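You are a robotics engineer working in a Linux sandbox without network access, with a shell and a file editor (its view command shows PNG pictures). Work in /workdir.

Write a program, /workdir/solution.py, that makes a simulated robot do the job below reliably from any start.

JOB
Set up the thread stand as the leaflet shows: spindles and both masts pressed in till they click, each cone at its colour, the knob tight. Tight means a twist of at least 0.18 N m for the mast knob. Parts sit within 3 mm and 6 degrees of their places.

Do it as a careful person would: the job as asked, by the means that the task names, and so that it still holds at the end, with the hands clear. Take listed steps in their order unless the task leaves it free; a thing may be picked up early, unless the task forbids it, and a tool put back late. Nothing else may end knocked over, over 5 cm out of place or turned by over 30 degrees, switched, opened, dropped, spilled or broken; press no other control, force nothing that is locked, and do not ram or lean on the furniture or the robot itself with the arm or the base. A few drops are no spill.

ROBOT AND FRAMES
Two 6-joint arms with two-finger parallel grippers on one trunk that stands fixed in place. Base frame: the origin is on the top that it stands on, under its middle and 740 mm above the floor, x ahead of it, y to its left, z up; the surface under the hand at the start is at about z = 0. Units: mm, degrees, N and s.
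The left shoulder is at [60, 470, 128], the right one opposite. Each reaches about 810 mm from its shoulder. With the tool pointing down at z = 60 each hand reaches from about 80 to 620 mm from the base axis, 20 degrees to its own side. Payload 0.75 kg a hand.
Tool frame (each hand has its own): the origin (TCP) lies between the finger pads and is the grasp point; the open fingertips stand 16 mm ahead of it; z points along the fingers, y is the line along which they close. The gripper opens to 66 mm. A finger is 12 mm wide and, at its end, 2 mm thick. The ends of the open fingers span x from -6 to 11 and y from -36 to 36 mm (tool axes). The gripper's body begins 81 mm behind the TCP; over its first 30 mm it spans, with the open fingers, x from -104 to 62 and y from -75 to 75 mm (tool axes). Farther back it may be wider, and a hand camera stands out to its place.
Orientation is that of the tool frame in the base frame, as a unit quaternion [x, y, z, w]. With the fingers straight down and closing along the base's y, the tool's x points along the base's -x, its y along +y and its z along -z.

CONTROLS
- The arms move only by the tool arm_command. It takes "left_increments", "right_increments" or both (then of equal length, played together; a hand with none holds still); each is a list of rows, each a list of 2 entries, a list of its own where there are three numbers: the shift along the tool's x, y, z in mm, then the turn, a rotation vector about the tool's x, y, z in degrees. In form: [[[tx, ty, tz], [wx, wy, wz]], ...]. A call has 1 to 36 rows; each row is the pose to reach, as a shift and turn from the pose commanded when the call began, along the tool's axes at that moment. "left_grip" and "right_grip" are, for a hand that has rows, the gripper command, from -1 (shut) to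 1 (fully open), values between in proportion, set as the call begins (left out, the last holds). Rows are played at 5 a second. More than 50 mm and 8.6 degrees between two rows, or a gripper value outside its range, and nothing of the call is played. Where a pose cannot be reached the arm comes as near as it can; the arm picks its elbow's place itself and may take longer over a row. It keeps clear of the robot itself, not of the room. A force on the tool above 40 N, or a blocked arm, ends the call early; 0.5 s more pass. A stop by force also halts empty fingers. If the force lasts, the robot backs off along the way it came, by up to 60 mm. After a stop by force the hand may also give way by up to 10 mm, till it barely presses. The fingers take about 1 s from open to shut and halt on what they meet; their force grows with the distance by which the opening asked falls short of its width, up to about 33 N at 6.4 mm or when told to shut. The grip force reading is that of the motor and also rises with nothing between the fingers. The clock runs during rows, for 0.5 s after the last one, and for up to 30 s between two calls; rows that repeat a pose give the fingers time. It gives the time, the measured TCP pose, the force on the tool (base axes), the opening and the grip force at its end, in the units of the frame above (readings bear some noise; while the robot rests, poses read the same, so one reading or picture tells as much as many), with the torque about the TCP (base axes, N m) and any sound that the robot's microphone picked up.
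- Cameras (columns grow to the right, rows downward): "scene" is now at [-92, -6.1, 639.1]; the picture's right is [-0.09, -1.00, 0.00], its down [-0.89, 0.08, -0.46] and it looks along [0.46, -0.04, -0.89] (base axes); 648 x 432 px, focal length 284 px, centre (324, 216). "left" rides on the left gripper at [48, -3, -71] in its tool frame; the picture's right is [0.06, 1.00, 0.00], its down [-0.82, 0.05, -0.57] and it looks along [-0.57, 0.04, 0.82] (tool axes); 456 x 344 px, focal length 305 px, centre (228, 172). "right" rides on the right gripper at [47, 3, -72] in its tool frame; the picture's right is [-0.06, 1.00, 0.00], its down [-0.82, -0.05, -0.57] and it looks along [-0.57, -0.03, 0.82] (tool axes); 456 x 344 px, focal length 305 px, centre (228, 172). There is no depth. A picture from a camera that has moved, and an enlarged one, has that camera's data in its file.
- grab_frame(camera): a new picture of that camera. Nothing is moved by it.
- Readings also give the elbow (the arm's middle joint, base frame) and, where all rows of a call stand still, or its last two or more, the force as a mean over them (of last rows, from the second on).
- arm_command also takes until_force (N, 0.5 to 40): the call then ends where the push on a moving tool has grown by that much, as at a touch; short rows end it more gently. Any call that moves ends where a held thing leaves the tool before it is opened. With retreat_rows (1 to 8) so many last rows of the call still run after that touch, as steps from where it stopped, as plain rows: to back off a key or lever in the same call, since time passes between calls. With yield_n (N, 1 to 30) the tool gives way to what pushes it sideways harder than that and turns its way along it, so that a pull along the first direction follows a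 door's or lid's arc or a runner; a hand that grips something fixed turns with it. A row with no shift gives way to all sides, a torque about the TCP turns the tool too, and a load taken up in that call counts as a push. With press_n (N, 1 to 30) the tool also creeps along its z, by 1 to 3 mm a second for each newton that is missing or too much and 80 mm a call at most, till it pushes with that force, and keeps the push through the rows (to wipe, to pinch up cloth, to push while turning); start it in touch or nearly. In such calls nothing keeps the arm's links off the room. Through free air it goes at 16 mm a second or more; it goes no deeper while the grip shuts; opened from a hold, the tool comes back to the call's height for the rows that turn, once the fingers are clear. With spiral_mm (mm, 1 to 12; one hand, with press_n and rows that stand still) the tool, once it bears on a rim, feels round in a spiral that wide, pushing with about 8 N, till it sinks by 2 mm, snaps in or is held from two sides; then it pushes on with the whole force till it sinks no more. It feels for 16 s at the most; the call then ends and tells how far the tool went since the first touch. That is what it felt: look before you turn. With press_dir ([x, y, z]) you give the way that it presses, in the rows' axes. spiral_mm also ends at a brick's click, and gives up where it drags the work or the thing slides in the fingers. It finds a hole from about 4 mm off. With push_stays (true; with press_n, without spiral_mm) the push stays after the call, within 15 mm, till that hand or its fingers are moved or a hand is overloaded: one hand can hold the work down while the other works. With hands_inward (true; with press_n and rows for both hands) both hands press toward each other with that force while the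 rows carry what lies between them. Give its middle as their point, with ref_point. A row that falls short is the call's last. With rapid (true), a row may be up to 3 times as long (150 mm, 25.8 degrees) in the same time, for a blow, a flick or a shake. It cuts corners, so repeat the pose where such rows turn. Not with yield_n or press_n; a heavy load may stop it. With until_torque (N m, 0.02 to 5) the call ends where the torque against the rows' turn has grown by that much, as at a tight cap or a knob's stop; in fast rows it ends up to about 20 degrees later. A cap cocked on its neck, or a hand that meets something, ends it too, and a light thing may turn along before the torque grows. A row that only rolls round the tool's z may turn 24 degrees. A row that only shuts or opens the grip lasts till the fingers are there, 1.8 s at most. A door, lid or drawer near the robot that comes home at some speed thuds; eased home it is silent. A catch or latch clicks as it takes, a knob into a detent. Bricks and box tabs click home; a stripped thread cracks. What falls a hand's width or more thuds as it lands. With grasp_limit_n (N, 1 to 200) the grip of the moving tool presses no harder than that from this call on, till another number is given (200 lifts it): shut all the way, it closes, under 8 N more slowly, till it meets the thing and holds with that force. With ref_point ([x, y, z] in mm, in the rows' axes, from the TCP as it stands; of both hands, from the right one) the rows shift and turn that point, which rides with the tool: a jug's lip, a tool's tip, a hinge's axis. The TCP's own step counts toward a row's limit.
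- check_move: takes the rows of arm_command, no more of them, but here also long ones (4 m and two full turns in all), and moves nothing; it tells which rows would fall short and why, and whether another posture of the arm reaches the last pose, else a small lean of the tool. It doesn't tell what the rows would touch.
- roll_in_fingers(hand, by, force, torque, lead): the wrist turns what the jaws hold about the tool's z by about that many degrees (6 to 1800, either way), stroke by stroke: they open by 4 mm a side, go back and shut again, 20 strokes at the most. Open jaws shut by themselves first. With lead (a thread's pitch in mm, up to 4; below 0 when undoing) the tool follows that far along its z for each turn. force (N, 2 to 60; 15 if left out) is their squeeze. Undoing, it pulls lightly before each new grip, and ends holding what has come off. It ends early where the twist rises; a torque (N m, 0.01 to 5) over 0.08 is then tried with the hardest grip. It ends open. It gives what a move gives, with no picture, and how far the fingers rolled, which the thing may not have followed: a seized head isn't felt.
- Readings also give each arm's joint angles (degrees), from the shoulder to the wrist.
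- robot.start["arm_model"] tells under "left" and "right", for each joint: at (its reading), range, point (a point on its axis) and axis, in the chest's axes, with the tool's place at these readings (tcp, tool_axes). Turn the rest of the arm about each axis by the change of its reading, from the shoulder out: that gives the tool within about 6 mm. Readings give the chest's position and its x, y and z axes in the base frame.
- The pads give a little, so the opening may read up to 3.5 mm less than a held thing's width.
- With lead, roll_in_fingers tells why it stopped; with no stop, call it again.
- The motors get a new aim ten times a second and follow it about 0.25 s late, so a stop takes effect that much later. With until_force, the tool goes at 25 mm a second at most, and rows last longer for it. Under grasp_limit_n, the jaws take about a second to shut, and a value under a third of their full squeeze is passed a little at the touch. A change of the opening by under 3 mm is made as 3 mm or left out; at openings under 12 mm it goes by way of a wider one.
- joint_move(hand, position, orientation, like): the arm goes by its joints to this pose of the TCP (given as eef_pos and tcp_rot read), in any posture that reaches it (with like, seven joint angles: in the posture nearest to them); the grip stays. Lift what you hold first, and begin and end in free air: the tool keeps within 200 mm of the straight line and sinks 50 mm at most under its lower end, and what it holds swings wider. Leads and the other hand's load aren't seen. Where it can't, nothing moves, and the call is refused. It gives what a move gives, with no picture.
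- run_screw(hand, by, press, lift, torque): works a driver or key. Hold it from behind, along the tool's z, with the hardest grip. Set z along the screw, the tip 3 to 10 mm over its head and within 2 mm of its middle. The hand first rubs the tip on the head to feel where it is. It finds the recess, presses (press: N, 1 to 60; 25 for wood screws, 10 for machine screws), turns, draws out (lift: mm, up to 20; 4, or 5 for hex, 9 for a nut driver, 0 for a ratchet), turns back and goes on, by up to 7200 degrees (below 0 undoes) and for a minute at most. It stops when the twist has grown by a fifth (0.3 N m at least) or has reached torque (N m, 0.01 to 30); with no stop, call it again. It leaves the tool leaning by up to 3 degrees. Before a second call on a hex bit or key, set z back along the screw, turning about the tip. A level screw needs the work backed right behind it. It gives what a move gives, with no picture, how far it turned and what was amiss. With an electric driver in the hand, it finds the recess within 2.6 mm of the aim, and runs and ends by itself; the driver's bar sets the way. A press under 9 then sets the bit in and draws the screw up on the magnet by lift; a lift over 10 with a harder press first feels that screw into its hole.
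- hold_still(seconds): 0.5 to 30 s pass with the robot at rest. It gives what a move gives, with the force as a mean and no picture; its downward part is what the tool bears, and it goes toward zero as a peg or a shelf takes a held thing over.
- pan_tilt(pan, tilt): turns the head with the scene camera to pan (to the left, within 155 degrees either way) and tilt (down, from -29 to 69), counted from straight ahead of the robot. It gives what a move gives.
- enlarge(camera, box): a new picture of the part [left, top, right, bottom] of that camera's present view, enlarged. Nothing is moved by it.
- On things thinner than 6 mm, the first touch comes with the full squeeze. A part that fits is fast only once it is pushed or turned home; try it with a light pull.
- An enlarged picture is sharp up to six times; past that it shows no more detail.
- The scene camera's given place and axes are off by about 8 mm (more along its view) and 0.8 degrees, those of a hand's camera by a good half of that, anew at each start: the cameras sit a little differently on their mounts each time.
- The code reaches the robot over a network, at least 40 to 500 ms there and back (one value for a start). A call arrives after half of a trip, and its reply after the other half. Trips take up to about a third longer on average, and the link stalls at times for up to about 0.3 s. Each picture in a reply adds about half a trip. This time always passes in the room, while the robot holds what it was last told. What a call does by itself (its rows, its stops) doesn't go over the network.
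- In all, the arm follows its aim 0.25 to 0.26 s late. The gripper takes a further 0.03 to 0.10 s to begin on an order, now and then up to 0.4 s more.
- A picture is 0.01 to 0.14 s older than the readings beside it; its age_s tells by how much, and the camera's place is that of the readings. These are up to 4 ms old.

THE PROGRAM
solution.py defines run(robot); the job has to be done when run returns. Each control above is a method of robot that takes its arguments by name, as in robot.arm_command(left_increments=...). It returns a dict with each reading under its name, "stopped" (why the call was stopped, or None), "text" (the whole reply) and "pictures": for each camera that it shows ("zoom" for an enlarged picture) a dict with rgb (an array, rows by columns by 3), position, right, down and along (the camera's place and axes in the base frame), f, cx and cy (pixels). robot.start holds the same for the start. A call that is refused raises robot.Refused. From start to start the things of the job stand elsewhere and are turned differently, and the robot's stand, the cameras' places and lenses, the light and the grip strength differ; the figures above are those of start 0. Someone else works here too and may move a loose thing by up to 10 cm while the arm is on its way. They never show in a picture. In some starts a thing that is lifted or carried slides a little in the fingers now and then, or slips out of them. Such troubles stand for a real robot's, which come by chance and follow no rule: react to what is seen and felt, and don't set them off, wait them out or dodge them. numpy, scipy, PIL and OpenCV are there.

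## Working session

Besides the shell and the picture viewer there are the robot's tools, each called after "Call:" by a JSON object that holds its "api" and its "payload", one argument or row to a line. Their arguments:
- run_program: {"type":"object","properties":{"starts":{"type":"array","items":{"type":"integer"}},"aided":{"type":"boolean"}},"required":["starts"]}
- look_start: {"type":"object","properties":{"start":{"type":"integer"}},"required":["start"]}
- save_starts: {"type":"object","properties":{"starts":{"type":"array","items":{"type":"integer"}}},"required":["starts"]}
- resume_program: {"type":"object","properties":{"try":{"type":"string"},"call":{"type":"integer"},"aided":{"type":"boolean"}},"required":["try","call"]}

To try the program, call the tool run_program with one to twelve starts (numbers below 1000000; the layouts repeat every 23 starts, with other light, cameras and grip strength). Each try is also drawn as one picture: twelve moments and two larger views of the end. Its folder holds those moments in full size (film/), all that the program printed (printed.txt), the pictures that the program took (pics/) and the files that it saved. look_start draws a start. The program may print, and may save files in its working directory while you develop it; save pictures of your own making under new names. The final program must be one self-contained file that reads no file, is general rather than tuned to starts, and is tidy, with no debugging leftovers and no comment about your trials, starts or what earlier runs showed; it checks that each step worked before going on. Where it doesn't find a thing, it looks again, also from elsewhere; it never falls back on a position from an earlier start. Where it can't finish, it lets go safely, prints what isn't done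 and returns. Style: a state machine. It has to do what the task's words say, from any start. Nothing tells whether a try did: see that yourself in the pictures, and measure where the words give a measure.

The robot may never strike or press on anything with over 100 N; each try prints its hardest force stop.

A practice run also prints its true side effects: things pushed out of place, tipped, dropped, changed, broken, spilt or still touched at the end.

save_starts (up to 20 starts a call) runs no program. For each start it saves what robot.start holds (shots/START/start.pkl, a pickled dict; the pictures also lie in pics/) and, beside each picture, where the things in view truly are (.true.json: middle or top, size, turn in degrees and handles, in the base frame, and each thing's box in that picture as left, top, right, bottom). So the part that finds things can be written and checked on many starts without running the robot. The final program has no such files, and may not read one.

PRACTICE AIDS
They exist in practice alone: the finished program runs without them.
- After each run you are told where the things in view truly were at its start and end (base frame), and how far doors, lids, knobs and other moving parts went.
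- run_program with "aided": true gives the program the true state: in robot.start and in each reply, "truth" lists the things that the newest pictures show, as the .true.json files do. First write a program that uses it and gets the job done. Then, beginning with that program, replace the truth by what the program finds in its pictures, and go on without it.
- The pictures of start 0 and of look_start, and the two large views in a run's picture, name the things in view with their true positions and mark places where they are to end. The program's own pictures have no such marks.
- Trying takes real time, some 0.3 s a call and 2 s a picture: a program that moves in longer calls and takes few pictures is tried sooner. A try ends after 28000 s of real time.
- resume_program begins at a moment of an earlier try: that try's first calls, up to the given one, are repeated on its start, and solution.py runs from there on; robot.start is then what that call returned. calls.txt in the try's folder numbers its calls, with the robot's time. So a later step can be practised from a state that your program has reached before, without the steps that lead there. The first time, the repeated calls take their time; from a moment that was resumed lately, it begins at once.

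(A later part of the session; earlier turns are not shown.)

View /workdir/view/m1.png

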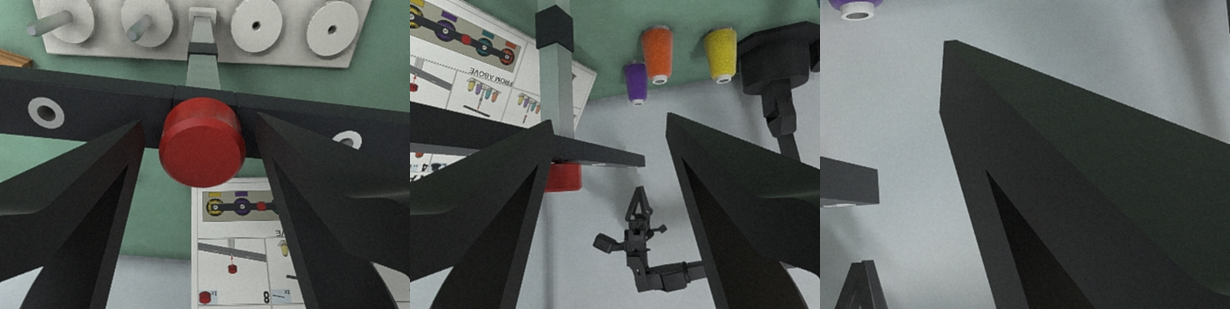

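```bash
cd /workdir && ls && wc -l src/*.py exp/*.py
```

```text
build.py
cal.pkl
cal2.pkl
exp
geo.py
mont.py
mounts.pkl
off.py
ov.py
pics
pnp.pkl
pnp2.pkl
runs
shots
solution.py
src
start0
t1.py
t_base.py
t_cal.py
t_cal2.py
t_fin.py
t_fric.py
t_geo.py
t_geo2.py
t_kin.py
t_list.py
t_wall.py
tl.py
view
  160 src/a_core.py
  204 src/b_fit.py
   33 src/c_shapes.py
   79 src/d_rig.py
  157 src/e_arm.py
   15 src/kin0.py
   77 src/v0.py
   39 src/xlib.py
   22 exp/e1.py
   25 exp/e10.py
   38 exp/e2.py
   27 exp/e3.py
   26 exp/e4.py
   26 exp/e5.py
   35 exp/e6.py
   14 exp/e7.py
   26 exp/e8.py
   23 exp/e9.py
   79 exp/lib0.py
 1105 total
```

```bash
cd /workdir && cat build.py && cat src/a_core.py src/b_fit.py
```

```text
"""build.py [exp/main.py ...] [--final] : concatenates src modules (+ experiment) into solution.py"""
import sys,glob
final='--final' in sys.argv
files=sorted(glob.glob('/workdir/src/[a-z]_*.py'))+[a for a in sys.argv[1:] if not a.startswith('--')]
text=''.join(open(f).read() for f in files)
if final: text=''.join(l for l in text.splitlines(True) if '#DEV' not in l)
compile(text,'solution.py','exec')
open('/workdir/solution.py','w').write(text); print(len(text.splitlines()),'lines')
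"""Sets up the overlock thread stand as its leaflet shows.

The program finds the parts with the scene camera, calibrates both arms on the stand's
base, slides the base to where the arms can work on it, and fits the parts in the
leaflet's order. Lengths are in mm and angles in radians; poses are 4 x 4 matrices.
"""
import itertools

import cv2
import numpy as np
from scipy.optimize import least_squares
from scipy.spatial.transform import Rotation

DEG = np.pi / 180
UP = np.array([0.0, 0.0, 1.0])
HANDS = ("left", "right")
np.set_printoptions(precision=2, suppress=True, linewidth=170)  #DEV
LOG = open("log.txt", "w") if __name__ != "offline" else None  #DEV
def log(*a): print(*a, file=LOG, flush=True)  #DEV


class Setback(Exception):
    """A step did not work; the state machine looks again and has another go."""


# ---------------------------------------------------------------- geometry

def turn(rotvec):
    return cv2.Rodrigues(np.array(rotvec, float))[0]


def rotvec(R):
    return Rotation.from_matrix(R[:3, :3]).as_rotvec()


def rot_z(a):
    c, s = np.cos(a), np.sin(a)
    return np.array([[c, -s, 0], [s, c, 0], [0, 0, 1]])


def rot_y(a):
    c, s = np.cos(a), np.sin(a)
    return np.array([[c, 0, s], [0, 1, 0], [-s, 0, c]])


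def pose(p=(0, 0, 0), R=np.eye(3)):
    T = np.eye(4)
    T[:3, :3], T[:3, 3] = R, p
    return T


def flat(x, y, yaw=0.0, z=0.0):
    return pose((x, y, z), rot_z(yaw))


def inv(T):
    return pose(-T[:3, :3].T @ T[:3, 3], T[:3, :3].T)


def apply(T, points):
    return np.asarray(points, float) @ T[:3, :3].T + T[:3, 3]


def shifted(T, by):
    return pose(by) @ T


def nudge(x):
    """The pose of a shift x[:3] and a rotation vector x[3:]."""
    return pose(x[:3], turn(x[3:]))


def twist(T):
    return np.r_[T[:3, 3], rotvec(T)]


def yaw_of(T):
    return np.arctan2(T[1, 0], T[0, 0])


def lean_of(T):
    return np.arccos(np.clip(T[2, 2], -1, 1))


def wrap(a, period=2 * np.pi):
    return (a + period / 2) % period - period / 2


def norm(v):
    return np.linalg.norm(v, axis=-1)


def gap(A, B):
    """Distance between two poses, seen from above."""
    return norm(A[:2, 3] - B[:2, 3])


def tool_down(p, heading, tilt=0.0):
    """The tool at p, its camera looking along heading, its fingers tilted that way."""
    return pose(p, rot_z(heading) @ rot_y(np.pi - tilt))


def heading_of(T):
    return np.arctan2(-T[0, 1], T[1, 1])


# ---------------------------------------------------------------- arm kinematics

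SHOULDER = {"left": np.array([60.0, 470.0, 128.0]), "right": np.array([60.0, -470.0, 128.0])}
UPPER_ARM = np.array([59.55, 0.0, 300.0])
FOREARM, HAND = 300.0, 199.73
JOINT_LOW = np.array([-150, -70, 24, -120, 12, -163]) * DEG
JOINT_HIGH = np.array([150, 66, 168, 120, 120, 163]) * DEG


def links(hand, q):
    """Where the upper arm's corner, the elbow and the wrist are, and the tool's pose."""
    R = rot_z(q[0]) @ rot_y(q[1])
    corner = SHOULDER[hand] + R[:, 2] * UPPER_ARM[2]
    elbow = SHOULDER[hand] + R @ UPPER_ARM
    R = R @ rot_y(q[2])
    wrist = elbow + R[:, 2] * FOREARM
    R = R @ rot_z(q[3]) @ rot_y(q[4]) @ rot_z(q[5])
    return corner, elbow, wrist, pose(wrist + R[:, 2] * HAND, R)


def forward(hand, q):
    return links(hand, q)[3]


def inverse(hand, T):
    """Joint angles for a tool pose, elbow up; None beyond the arm's reach."""
    w = T[:3, 3] - T[:3, 2] * HAND - SHOULDER[hand]
    upper, d = norm(UPPER_ARM), norm(w)
    if not 20 < d < upper + FOREARM:
        return None
    bend = np.arctan2(UPPER_ARM[0], UPPER_ARM[2])
    waist = np.arctan2(w[1], w[0])
    shoulder = (np.arctan2(norm(w[:2]), w[2]) - bend
                - np.arccos((upper ** 2 + d ** 2 - FOREARM ** 2) / (2 * upper * d)))
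    elbow = np.pi + bend - np.arccos((upper ** 2 + FOREARM ** 2 - d ** 2) / (2 * upper * FOREARM))
    M = (rot_z(waist) @ rot_y(shoulder + elbow)).T @ T[:3, :3]
    return np.array([waist, shoulder, elbow, np.arctan2(M[1, 2], M[0, 2]),
                     np.arccos(np.clip(M[2, 2], -1, 1)), np.arctan2(M[2, 1], -M[2, 0])])


def joint_margin(q):
    """How far the joints are from the ends of their working ranges."""
    return -np.pi if q is None else min((q - JOINT_LOW).min(), (JOINT_HIGH - q).min())


def joint_friction(hand, q):
    """How far each joint sags under its aim, and how far it trails it when it moves."""
    _, elbow, wrist, T = links(hand, q)
    out = rot_z(q[0])[:, 0]
    reach = [(p - SHOULDER[hand]) @ out for p in (elbow, wrist, T[:3, 3])]
    load = np.dot(reach, [0.0091, 0.0084, 0.0029])
    sag = np.array([0, -0.1 - 0.2 * load, -0.3, 0, 0, 0])
    trail = np.array([0.13, 0.68 + 0.075 * abs(load), 0.3, 0.16, 0.26, 0.15])
    return sag * DEG, trail * DEG


# ---------------------------------------------------------------- fitting outlines to pictures

# What tells a thing's side of an edge from the other side, as weights on log R, G, B.
BRIGHT = np.ones(3) / 3
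DARK = -BRIGHT
NOT_GREEN = np.array([1.0, -2.0, 1.0])
RED = np.array([0.7, -0.7, 0.0])
ANY = np.zeros(3)


class View:
    """A picture, with the pose that its camera reported and the pose that it really had."""

    def __init__(self, picture, camera):
        self.camera, self.rgb, self.f = camera, picture["rgb"], picture["f"]
        u, _, vt = np.linalg.svd(np.array([picture[k] for k in ("right", "down", "along")]).T)
        self.reported = self.pose = pose(picture["position"], u @ vt)
        self.centre = np.array([picture["cx"], picture["cy"]])
        self.size = np.array(self.rgb.shape[1::-1])
        self.hidden = np.zeros(self.rgb.shape[:2], bool)
        self.blurred = {}

    def soft(self, sigma):
        if sigma not in self.blurred:
            self.blurred[sigma] = np.log(cv2.GaussianBlur(self.rgb.astype("f4"), (0, 0), sigma) + 30)
        return self.blurred[sigma]

    def pixels(self, in_camera):
        return in_camera[..., :2] / np.maximum(in_camera[..., 2:], 1) * self.f + self.centre

    def project(self, points):
        return self.pixels(apply(inv(self.pose), points))

    def on_plane(self, uv, z):
        """The points at height z that these pixels show."""
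        xy = (np.asarray(uv, float) - self.centre) / self.f
        rays = np.concatenate([xy, np.ones_like(xy[..., :1])], -1) @ self.pose[:3, :3].T
        return self.pose[:3, 3] + rays * (z - self.pose[2, 3]) / np.minimum(rays[..., 2:], -1e-3)

    def sees(self, uv):
        i = np.clip(uv, 0, self.size - 1).astype(int)
        return ((uv > 3) & (uv < self.size - 3)).all(-1) & ~self.hidden[i[..., 1], i[..., 0]]

    def sample(self, uv, sigma):
        return sample(self.soft(sigma), uv)


def sample(image, uv):
    points = (uv - 0.5).astype("f4").reshape(-1, 2)
    padded = np.pad(points, ((0, -len(points) % 256), (0, 0))).reshape(-1, 256, 2)
    values = cv2.remap(image, padded, None, cv2.INTER_LINEAR, borderMode=cv2.BORDER_REPLICATE)
    return values.reshape((-1,) + image.shape[2:])[:len(points)].reshape(uv.shape[:-1] + image.shape[2:])


class Outline:
    """Points on the edges of a thing that can be seen from eye, in the thing's frame."""

    def __init__(self, eye):
        self.eye, self.rows = eye, []

    def add(self, points, along, outward, contrast, shown=True):
        rows = np.hstack(np.broadcast_arrays(points, along, outward, contrast))
        self.rows.append(rows[np.broadcast_to(shown, len(rows))])

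    def line(self, a, b, outward, contrast, n):
        a, b = np.array(a, float), np.array(b, float)
        steps = (np.arange(n)[:, None] + 0.7) / (n + 0.4)
        self.add(a + (b - a) * steps, (b - a) / norm(b - a), outward, contrast)

    def ring(self, centre, radius, contrast, n, facing=(-2, 2)):
        """A level circle, as far as its cosine towards the eye lies within facing."""
        a = np.arange(n) * 2 * np.pi / n
        out = np.c_[np.cos(a), np.sin(a), np.zeros(n)]
        points = np.add(centre, radius * out)
        sight = (self.eye - points)[:, :2]
        cosine = (sight * out[:, :2]).sum(1) / (norm(sight) + 1e-9)
        self.add(points, np.cross(UP, out), out, contrast, (cosine > facing[0]) & (cosine < facing[1]))

    def flanks(self, r0, z0, r1, z1, contrast, n):
        """The two silhouette lines of a cone round the z axis."""
        cosine = (r0 + (r1 - r0) / (z1 - z0) * (self.eye[2] - z0)) / (norm(self.eye[:2]) + 1e-9)
        if abs(cosine) < 0.95:
            for side in (-1, 1):
                out = rot_z(np.arctan2(self.eye[1], self.eye[0]) + side * np.arccos(cosine))[:, 0]
                self.line(out * r0 + UP * z0, out * r1 + UP * z1, out, contrast, n)

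    def rectangle(self, centre, half, contrast, spacing, near=True, far=True):
        """A level rectangle; near and far choose the sides that face the eye or face away."""
        for axis, side in itertools.product((0, 1), (-1, 1)):
            out, along = np.eye(3)[axis] * side, np.eye(3)[1 - axis] * half[1 - axis]
            middle = np.add(centre, out * half[axis])
            if near if (self.eye - middle) @ out > 0 else far:
                n = max(3, round(2 * half[1 - axis] / spacing))
                self.line(middle - along, middle + along, out, contrast, n)

    def post(self, half, z0, z1, contrast, n):
        """The two silhouette edges of an upright square bar."""
        for sx, sy in itertools.product((-1, 1), (-1, 1)):
            if (self.eye[0] * sx > half) != (self.eye[1] * sy > half):
                out = np.array([sx, sy, 0.0])
                self.line(out * half + UP * z0, out * half + UP * z1, out, contrast, n)


def outline_in(view, shape, T):
    """A shape's edge points at pose T that the view shows: points, pixels, normals, contrasts."""
    M = inv(view.pose) @ T
    outline = Outline(inv(M)[:3, 3])
    shape(outline)
    points, along, out, contrast = np.split(np.vstack(outline.rows), 4, axis=1)
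    in_camera = apply(M, points)
    uv = view.pixels(in_camera)
    normal = (view.pixels(apply(M, points + 0.1 * along)) - uv)[:, ::-1] * [1, -1]
    normal /= norm(normal)[:, None] + 1e-9
    normal *= np.where(((view.pixels(apply(M, points + 0.1 * out)) - uv) * normal).sum(1) < 0, -1, 1)[:, None]
    shown = view.sees(uv) & (in_camera[:, 2] > 20)
    return points[shown], uv[shown], normal[shown], contrast[shown]


def edge_strength(step, contrast):
    return np.where(contrast.any(-1), (step * contrast).sum(-1), 0.58 * norm(step))


def nearest_edges(view, uv, normal, contrast, reach):
    """How far along each normal the best edge lies, in pixels, and how strong it is."""
    step = 1.0 if reach <= 6 else 2.0 if reach <= 16 else 3.0
    t = np.arange(-np.ceil(reach / step) - 2, np.ceil(reach / step) + 3) * step
    across = (normal[:, ::-1] * [1, -1])[:, None, None] * (np.array([-1.5, 0, 1.5]) * step)[:, None]
    profile = view.sample(uv[:, None, None] + normal[:, None, None] * t[:, None, None] + across, 0.7 * step).mean(2)
    s = edge_strength(profile[:, :-2] - profile[:, 2:], contrast[:, None])
    middle, t = s[:, 1:-1], t[2:-2]
    peak = (middle >= s[:, :-2]) & (middle > s[:, 2:]) & (middle > 0)
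    i = np.arange(len(uv))
    j = np.argmax(np.where(peak, np.sqrt(np.abs(middle)) * np.exp(-0.5 * (t / reach) ** 2), -1), 1)
    a, b, c = s[i, j], s[i, j + 1], s[i, j + 2]
    offset = t[j] + step * np.clip(0.5 * (a - c) / np.minimum(a - 2 * b + c, -1e-9), -0.5, 0.5)
    return offset, np.where(peak[i, j], b, 0)


class Fit:
    """A shape's pose fitted to the edges in some views, starting from a guess.

    spread is how far the guess may be off, as shift and turn in the shape's own axes.
    quality is the share of the outline in view that was found, count the number of
    points found, and information the inverse covariance of the pose.
    """

    def __init__(self, views, shape, guess, spread, reaches=(12, 8, 5, 3, 2, 2), faint=0.03):
        self.pose, self.quality, self.count, self.information = guess, 0.0, 0, np.zeros((6, 6))
        spread = np.asarray(spread, float)
        moved = np.zeros(6)
        for reach in reaches:
            rows = np.vstack([self.measure(view, shape, reach) for view in views])
            shown = len(rows)
            rows = rows[rows[:, 7] > faint]
            if len(rows) < 6:
                self.quality, self.count = 0.0, 0
                return
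            J, offset, trust = rows[:, :6] * spread, rows[:, 6], np.minimum(rows[:, 7] / (4 * faint), 1)
            step = np.zeros(6)
            for scale in np.maximum(reach / np.array([2, 3, 4, 5]), 0.5):
                weight = trust / (1 + ((offset - J @ step) / scale) ** 2) ** 2 / (2 * scale) ** 2
                step = np.linalg.solve(J.T @ (J * weight[:, None]) + np.eye(6), J.T @ (weight * offset) - moved)
            moved += step
            self.pose = self.pose @ nudge(step * spread)
            self.count = int((np.abs(offset - J @ step) < 0.6 * max(reach, 2)).sum())
            self.quality = self.count / shown
            self.information = rows[:, :6].T @ (rows[:, :6] * weight[:, None])

    def measure(self, view, shape, reach):
        points, uv, normal, contrast = outline_in(view, shape, self.pose)
        if not len(points):
            return np.zeros((0, 8))
        M = inv(view.pose) @ self.pose
        c = apply(M, points)
        g = np.c_[normal, -(normal * c[:, :2]).sum(1) / c[:, 2]] * view.f / c[:, 2:] @ M[:3, :3]
        return np.c_[g, np.cross(points, g), np.transpose(nearest_edges(view, uv, normal, contrast, reach))]


def spread(shift, rise=1e-3, lean=1e-5, yaw=1e-5):
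    return np.array([shift, shift, rise, lean, lean, yaw])


def best_shift(view, shape, T, span, step=3.0, cap=0.15):
    """The shift of a shape's outline in the picture that meets the most edges, and its score."""
    _, uv, normal, contrast = outline_in(view, shape, T)
    if len(uv) < 8:
        return -1.0, np.zeros(2)
    grid = np.arange(-span, span + 0.1, step)
    shifts = np.stack(np.meshgrid(grid, grid), -1).reshape(-1, 2)
    at, half = uv + shifts[:, None], normal * step * 0.8
    strength = edge_strength(view.sample(at - half, 0.7 * step) - view.sample(at + half, 0.7 * step), contrast)
    scores = (np.clip(strength, -cap / 3, cap) * view.sees(at)).mean(1) / cap
    return scores.max(), shifts[scores.argmax()]


def swing_into_place(view, shape, T, span, rolls):
    """A guess for a shape's pose that allows for the camera being turned by some degrees."""
    def swung(turned):
        return view.pose @ pose(R=turn(turned)) @ inv(view.pose) @ T
    found = [best_shift(view, shape, swung([0, 0, roll]), span) + (roll,) for roll in rolls]
    _, (du, dv), roll = max(found, key=lambda f: f[0])
    return swung([-dv / view.f, du / view.f, roll])
```

```bash
cd /workdir && cat src/c_shapes.py src/d_rig.py src/e_arm.py
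```

```text
# ---------------------------------------------------------------- the parts

# The base's frame stands on the table under the mast's socket, with x along the row of seats.
SEATS = (-145.0, -60.0, 60.0, 145.0)
SEAT_RADIUS, SEAT_TOP, PLATE_TOP, SOCKET_TOP = 28.0, 23.2, 11.3, 39.0
TAG_Y = -41.2


def base_shape(o):
    for x in SEATS:
        o.ring((x, 0, SEAT_TOP), SEAT_RADIUS, BRIGHT, 28)
        o.ring((x, 0, SEAT_TOP - 0.5), 3.64, DARK, 10, facing=(-0.3, 2))
        o.rectangle((x, TAG_Y, PLATE_TOP), (19.6, 7.1), ANY, 5)
    o.rectangle((0, -3.45, PLATE_TOP), (184.25, 48.05), BRIGHT, 9, near=False)
    o.rectangle((0, 0, SOCKET_TOP), (14.2, 14.2), BRIGHT, 6)
    o.rectangle((0, 0, SOCKET_TOP), (7.9, 7.9), DARK, 4)


def finger_corners(opening, side):
    """A finger's corners as the hand's camera sees them, from its outer side round its tip."""
    corners = np.array([[15.97, 15.29, -20], [9.56, 1.22, 11.76], [6.7, -1.46, 11.76],
                        [0.68, -1.5, 11.33], [-9.71, 1.12, -20]])
    return (corners + [0, opening / 2, 0]) * [1, side, 1]


def open_fingers_shape(o):
    for side in (-1, 1):
        outer, tip, front, back, inner = finger_corners(66, side)
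        o.line(tip, outer, (1, 0, 1), DARK, 20)
        o.line(front, back, (0, -side, 0), DARK, 8)
        o.line(back, inner, (0, -side, 0), DARK, 20)


# ---------------------------------------------------------------- calibration

class Calibration:
    """Estimates how the cameras and joints differ from their readings, and where the base is.

    Every picture of the base or of the open fingers gives that thing's pose relative to
    the camera; one least-squares problem makes all of them agree.
    """

    SCENE = slice(0, 6)
    JOINTS = {"left": slice(6, 12), "right": slice(18, 24)}
    MOUNT = {"left": slice(12, 18), "right": slice(24, 30)}
    PRIOR = np.r_[9, 9, 12, [0.8 * DEG] * 3,
                  np.tile(np.r_[np.array([1.2, 0.5, 0.5, 3, 2, 2]) * DEG, 4, 4, 4, [0.45 * DEG] * 3], 2)]
    NOISE = np.r_[0.3, 0.3, 0.4, [0.08 * DEG] * 3]

    def __init__(self, start):
        self.x = np.zeros(len(self.PRIOR))
        self.sightings = []
        self.reported_mount = {hand: inv(read_pose(start, hand)) @ View(start["pictures"][hand], hand).reported
                               for hand in HANDS}

    def offsets(self, hand):
        return self.x[self.JOINTS[hand]]

    def mount(self, hand, x=None):
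        return self.reported_mount[hand] @ nudge((self.x if x is None else x)[self.MOUNT[hand]])

    def camera(self, name, reported, x=None):
        """The true pose of a camera that reports this one."""
        x = self.x if x is None else x
        if name == "scene":
            return reported @ nudge(x[self.SCENE])
        q = inverse(name, reported @ inv(self.reported_mount[name]))
        return forward(name, q + x[self.JOINTS[name]]) @ self.mount(name, x)

    def base(self):
        return flat(*self.x[-3:])

    def base_has_moved(self, guess):
        self.x = np.r_[self.x, guess[:2, 3], yaw_of(guess)]

    def add(self, view, fit, of_base=True):
        H = fit.information
        H = H - H @ np.linalg.solve(H + np.diag(self.NOISE ** -2), H)
        values, vectors = np.linalg.eigh(H)
        root = (vectors * np.sqrt(np.maximum(values, 0))).T
        name, reported, index = view.camera, view.reported, len(self.x) - 3
        camera_in_thing = inv(fit.pose) @ view.pose

        def misfit(x):
            if of_base:
                thing_in_camera = inv(self.camera(name, reported, x)) @ flat(*x[index:index + 3])
            else:
                thing_in_camera = inv(self.mount(name, x))
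            return root @ twist(camera_in_thing @ thing_in_camera)
        own = np.r_[self.SCENE] if name == "scene" else np.r_[self.JOINTS[name], self.MOUNT[name]]
        columns = np.r_[own, index:index + 3]
        slopes = [(misfit(self.x + 1e-5 * np.eye(len(self.x))[c]) - misfit(self.x)) / 1e-5 for c in columns]
        self.sightings.append((misfit, columns, np.transpose(slopes)))

    def solve(self, rounds=4):
        n = len(self.PRIOR)
        prior = np.r_[self.PRIOR, np.tile([100, 100, 1], (len(self.x) - n) // 3)] ** -2.0
        for _ in range(rounds):
            H, g = np.diag(prior), np.r_[prior[:n] * self.x[:n], np.zeros(len(self.x) - n)]
            for misfit, columns, J in self.sightings:
                r = misfit(self.x)
                weight = 1 / np.sqrt(1 + r @ r / 16)
                H[np.ix_(columns, columns)] += weight * J.T @ J
                g[columns] += weight * J.T @ r
            self.x = self.x - np.linalg.solve(H, g)
        log("calib", np.array([norm(s[0](self.x)) for s in self.sightings]).round(1))  #DEV


def read_pose(reading, hand):
    return pose(reading[hand + "_eef_pos"], Rotation.from_quat(reading[hand + "_tcp_rot"]).as_matrix())


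# ---------------------------------------------------------------- the robot

class Rig:
    """The robot with its latest readings and its calibration."""

    def __init__(self, robot):
        self.robot, self.reading = robot, robot.start
        self.calibration = Calibration(robot.start)
        self.arms = {hand: Arm(self, hand) for hand in HANDS}

    def call(self, control, **arguments):
        try:
            reply = getattr(self.robot, control)(**arguments)
        except self.robot.Refused as refusal:
            raise Setback(f"{control} was refused: {refusal}")
        if "left_eef_pos" in reply:
            self.reading = reply
        self.calls = getattr(self, "calls", 0) + 1  #DEV
        more = [l for l in reply["text"].split("\n") if not l.startswith(("left_", "right_", "chest", "head", "time", "left joints", "right joints", "stops so far"))]  #DEV
        if more and control not in ("grab_frame", "enlarge"): log("      #%d" % self.calls, control, more)  #DEV
        return reply

    def look(self, camera, box=None):
        """A new picture, enlarged to the box if one is given, with its camera's true pose."""
        if box is None:
            picture = self.call("grab_frame", camera=camera)["pictures"][camera]
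        else:
            picture = self.call("enlarge", camera=camera, box=[int(b) for b in box])["pictures"]["zoom"]
        view = View(picture, camera)
        view.pose = self.calibration.camera(camera, view.reported)
        view.number = self.calls  #DEV
        return view


class Arm:
    """Moves a hand to true poses, allowing for its joints' offsets, sag and friction."""

    def __init__(self, rig, hand):
        self.rig, self.hand = rig, hand
        self.aim = self.read_joints() + joint_friction(hand, self.read_joints())[0]

    def read(self, what):
        return self.rig.reading[f"{self.hand}_{what}"]

    def read_joints(self):
        return inverse(self.hand, read_pose(self.rig.reading, self.hand))

    def pose(self):
        return forward(self.hand, self.read_joints() + self.rig.calibration.offsets(self.hand))

    def opening(self):
        return self.read("gripper_width")

    def trailing(self):
        """For each joint, how far (-1 to 1) the aim has gone into the friction's dead band."""
        q = self.read_joints()
        sag, band = joint_friction(self.hand, q)
        return np.clip((self.aim - q - sag) / band, -1, 1)

    def aims(self, poses):
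        """The joint aims that make the hand pass through these poses."""
        q, trailing, aims = self.read_joints(), self.trailing(), []
        for T in poses:
            wanted = inverse(self.hand, T)
            if wanted is None:
                raise Setback("a pose is out of reach")
            wanted = wanted - self.rig.calibration.offsets(self.hand)
            trailing = np.clip(trailing + (wanted - q) / (0.03 * DEG), -1, 1)
            q = wanted
            sag, band = joint_friction(self.hand, q)
            aims.append(q + sag + band * trailing)
        return aims, trailing

    def command(self, aims, opening=None, **options):
        """Plays joint aims in one call and brings the estimate of the aim up to date."""
        to_start = inv(forward(self.hand, self.aim))
        rows = [twist(to_start @ forward(self.hand, aim)) for aim in aims]
        options[self.hand + "_increments"] = [[r[:3].tolist(), (r[3:] / DEG).tolist()] for r in rows]
        if opening is not None:
            options[self.hand + "_grip"] = float(np.clip(opening / 33 - 1, -1, 1))
        reply = self.rig.call("arm_command", **options)
        self.aim = aims[-1]
        return reply

    def resync(self, trailing):
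        q = self.read_joints()
        sag, band = joint_friction(self.hand, q)
        self.aim = q + sag + band * trailing

    def follow(self, poses, **options):
        """Passes through poses in free air."""
        while poses:
            before = self.read_joints()
            aims, trailing = self.aims(poses[:30])
            poses = poses[30:]
            reply = self.command(self.in_steps(aims) + aims[-1:], **options)
            if reply["stopped"]:
                self.resync(0)
                raise Setback(f"the {self.hand} arm was stopped: {reply['stopped']}")
            went_along = (self.read_joints() - before) * trailing > 0.3 * DEG
            self.resync(np.where(went_along, trailing, self.trailing()))

    def in_steps(self, aims):
        """These aims, with more between them where a step would be too long for one row."""
        steps = [self.aim]
        for aim in aims:
            step = twist(inv(forward(self.hand, steps[-1])) @ forward(self.hand, aim))
            n = int(max(norm(step[:3]) / 47, norm(step[3:]) / (8.1 * DEG))) + 1
            steps += list(np.linspace(steps[-1], aim, n + 1)[1:])
        return steps[1:]

    def glide(self, T, step=15.0, **options):
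        self.follow(straight(self.pose(), T, step), **options)

    def settle(self, T, within=0.6, height=1.5, tries=5):
        """Corrects the hand's pose until it is at T."""
        for _ in range(tries):
            off = self.pose()
            log("      settle", off[:3, 3] - T[:3, 3], rotvec(off @ inv(T)) / DEG)  #DEV
            if gap(off, T) < within and abs(off[2, 3] - T[2, 3]) < height and norm(rotvec(inv(T) @ off)) < 0.6 * DEG:
                return
            self.follow([T, T])

    def haul(self, poses):
        """Passes through poses against a load, leaning into it by as much as the hand lags."""
        lean = np.zeros(6)
        for i in range(0, len(poses), 3):
            self.aim = self.aim - lean
            aims, _ = self.aims(poses[i:i + 3])
            self.aim = self.aim + lean
            if i:
                lean = lean + 0.7 * (inverse(self.hand, poses[i - 1]) - inverse(self.hand, self.pose()))
            reply = self.command(self.in_steps([aim + lean for aim in aims]))
            log("      haul", self.pose()[:3, 3] - poses[i:i + 3][-1][:3, 3], lean / DEG, self.read("wrist_force"), self.read("moment"))  #DEV
            if reply["stopped"]:
                self.resync(0)
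                return
        self.relax()

    def relax(self):
        """Takes the push off the hand where it stands."""
        q = self.read_joints()
        self.command(self.in_steps(np.linspace(self.aim, q + joint_friction(self.hand, q)[0], 4)[1:]))

    def set_opening(self, opening, rows=6, **options):
        self.command([self.aim] * rows, opening, **options)
        return self.opening()


def straight(A, B, step):
    """Poses on the straight way from A to B, slowing down at both ends."""
    turned = rotvec(inv(A) @ B)
    n = int(1.5 * max(norm(B[:3, 3] - A[:3, 3]) / step, norm(turned) / (step * 0.2 * DEG))) + 1
    shares = (1 - np.cos(np.pi * np.arange(1, n + 1) / n)) / 2
    return [pose(A[:3, 3] + s * (B[:3, 3] - A[:3, 3]), A[:3, :3] @ turn(s * turned)) for s in shares]
```

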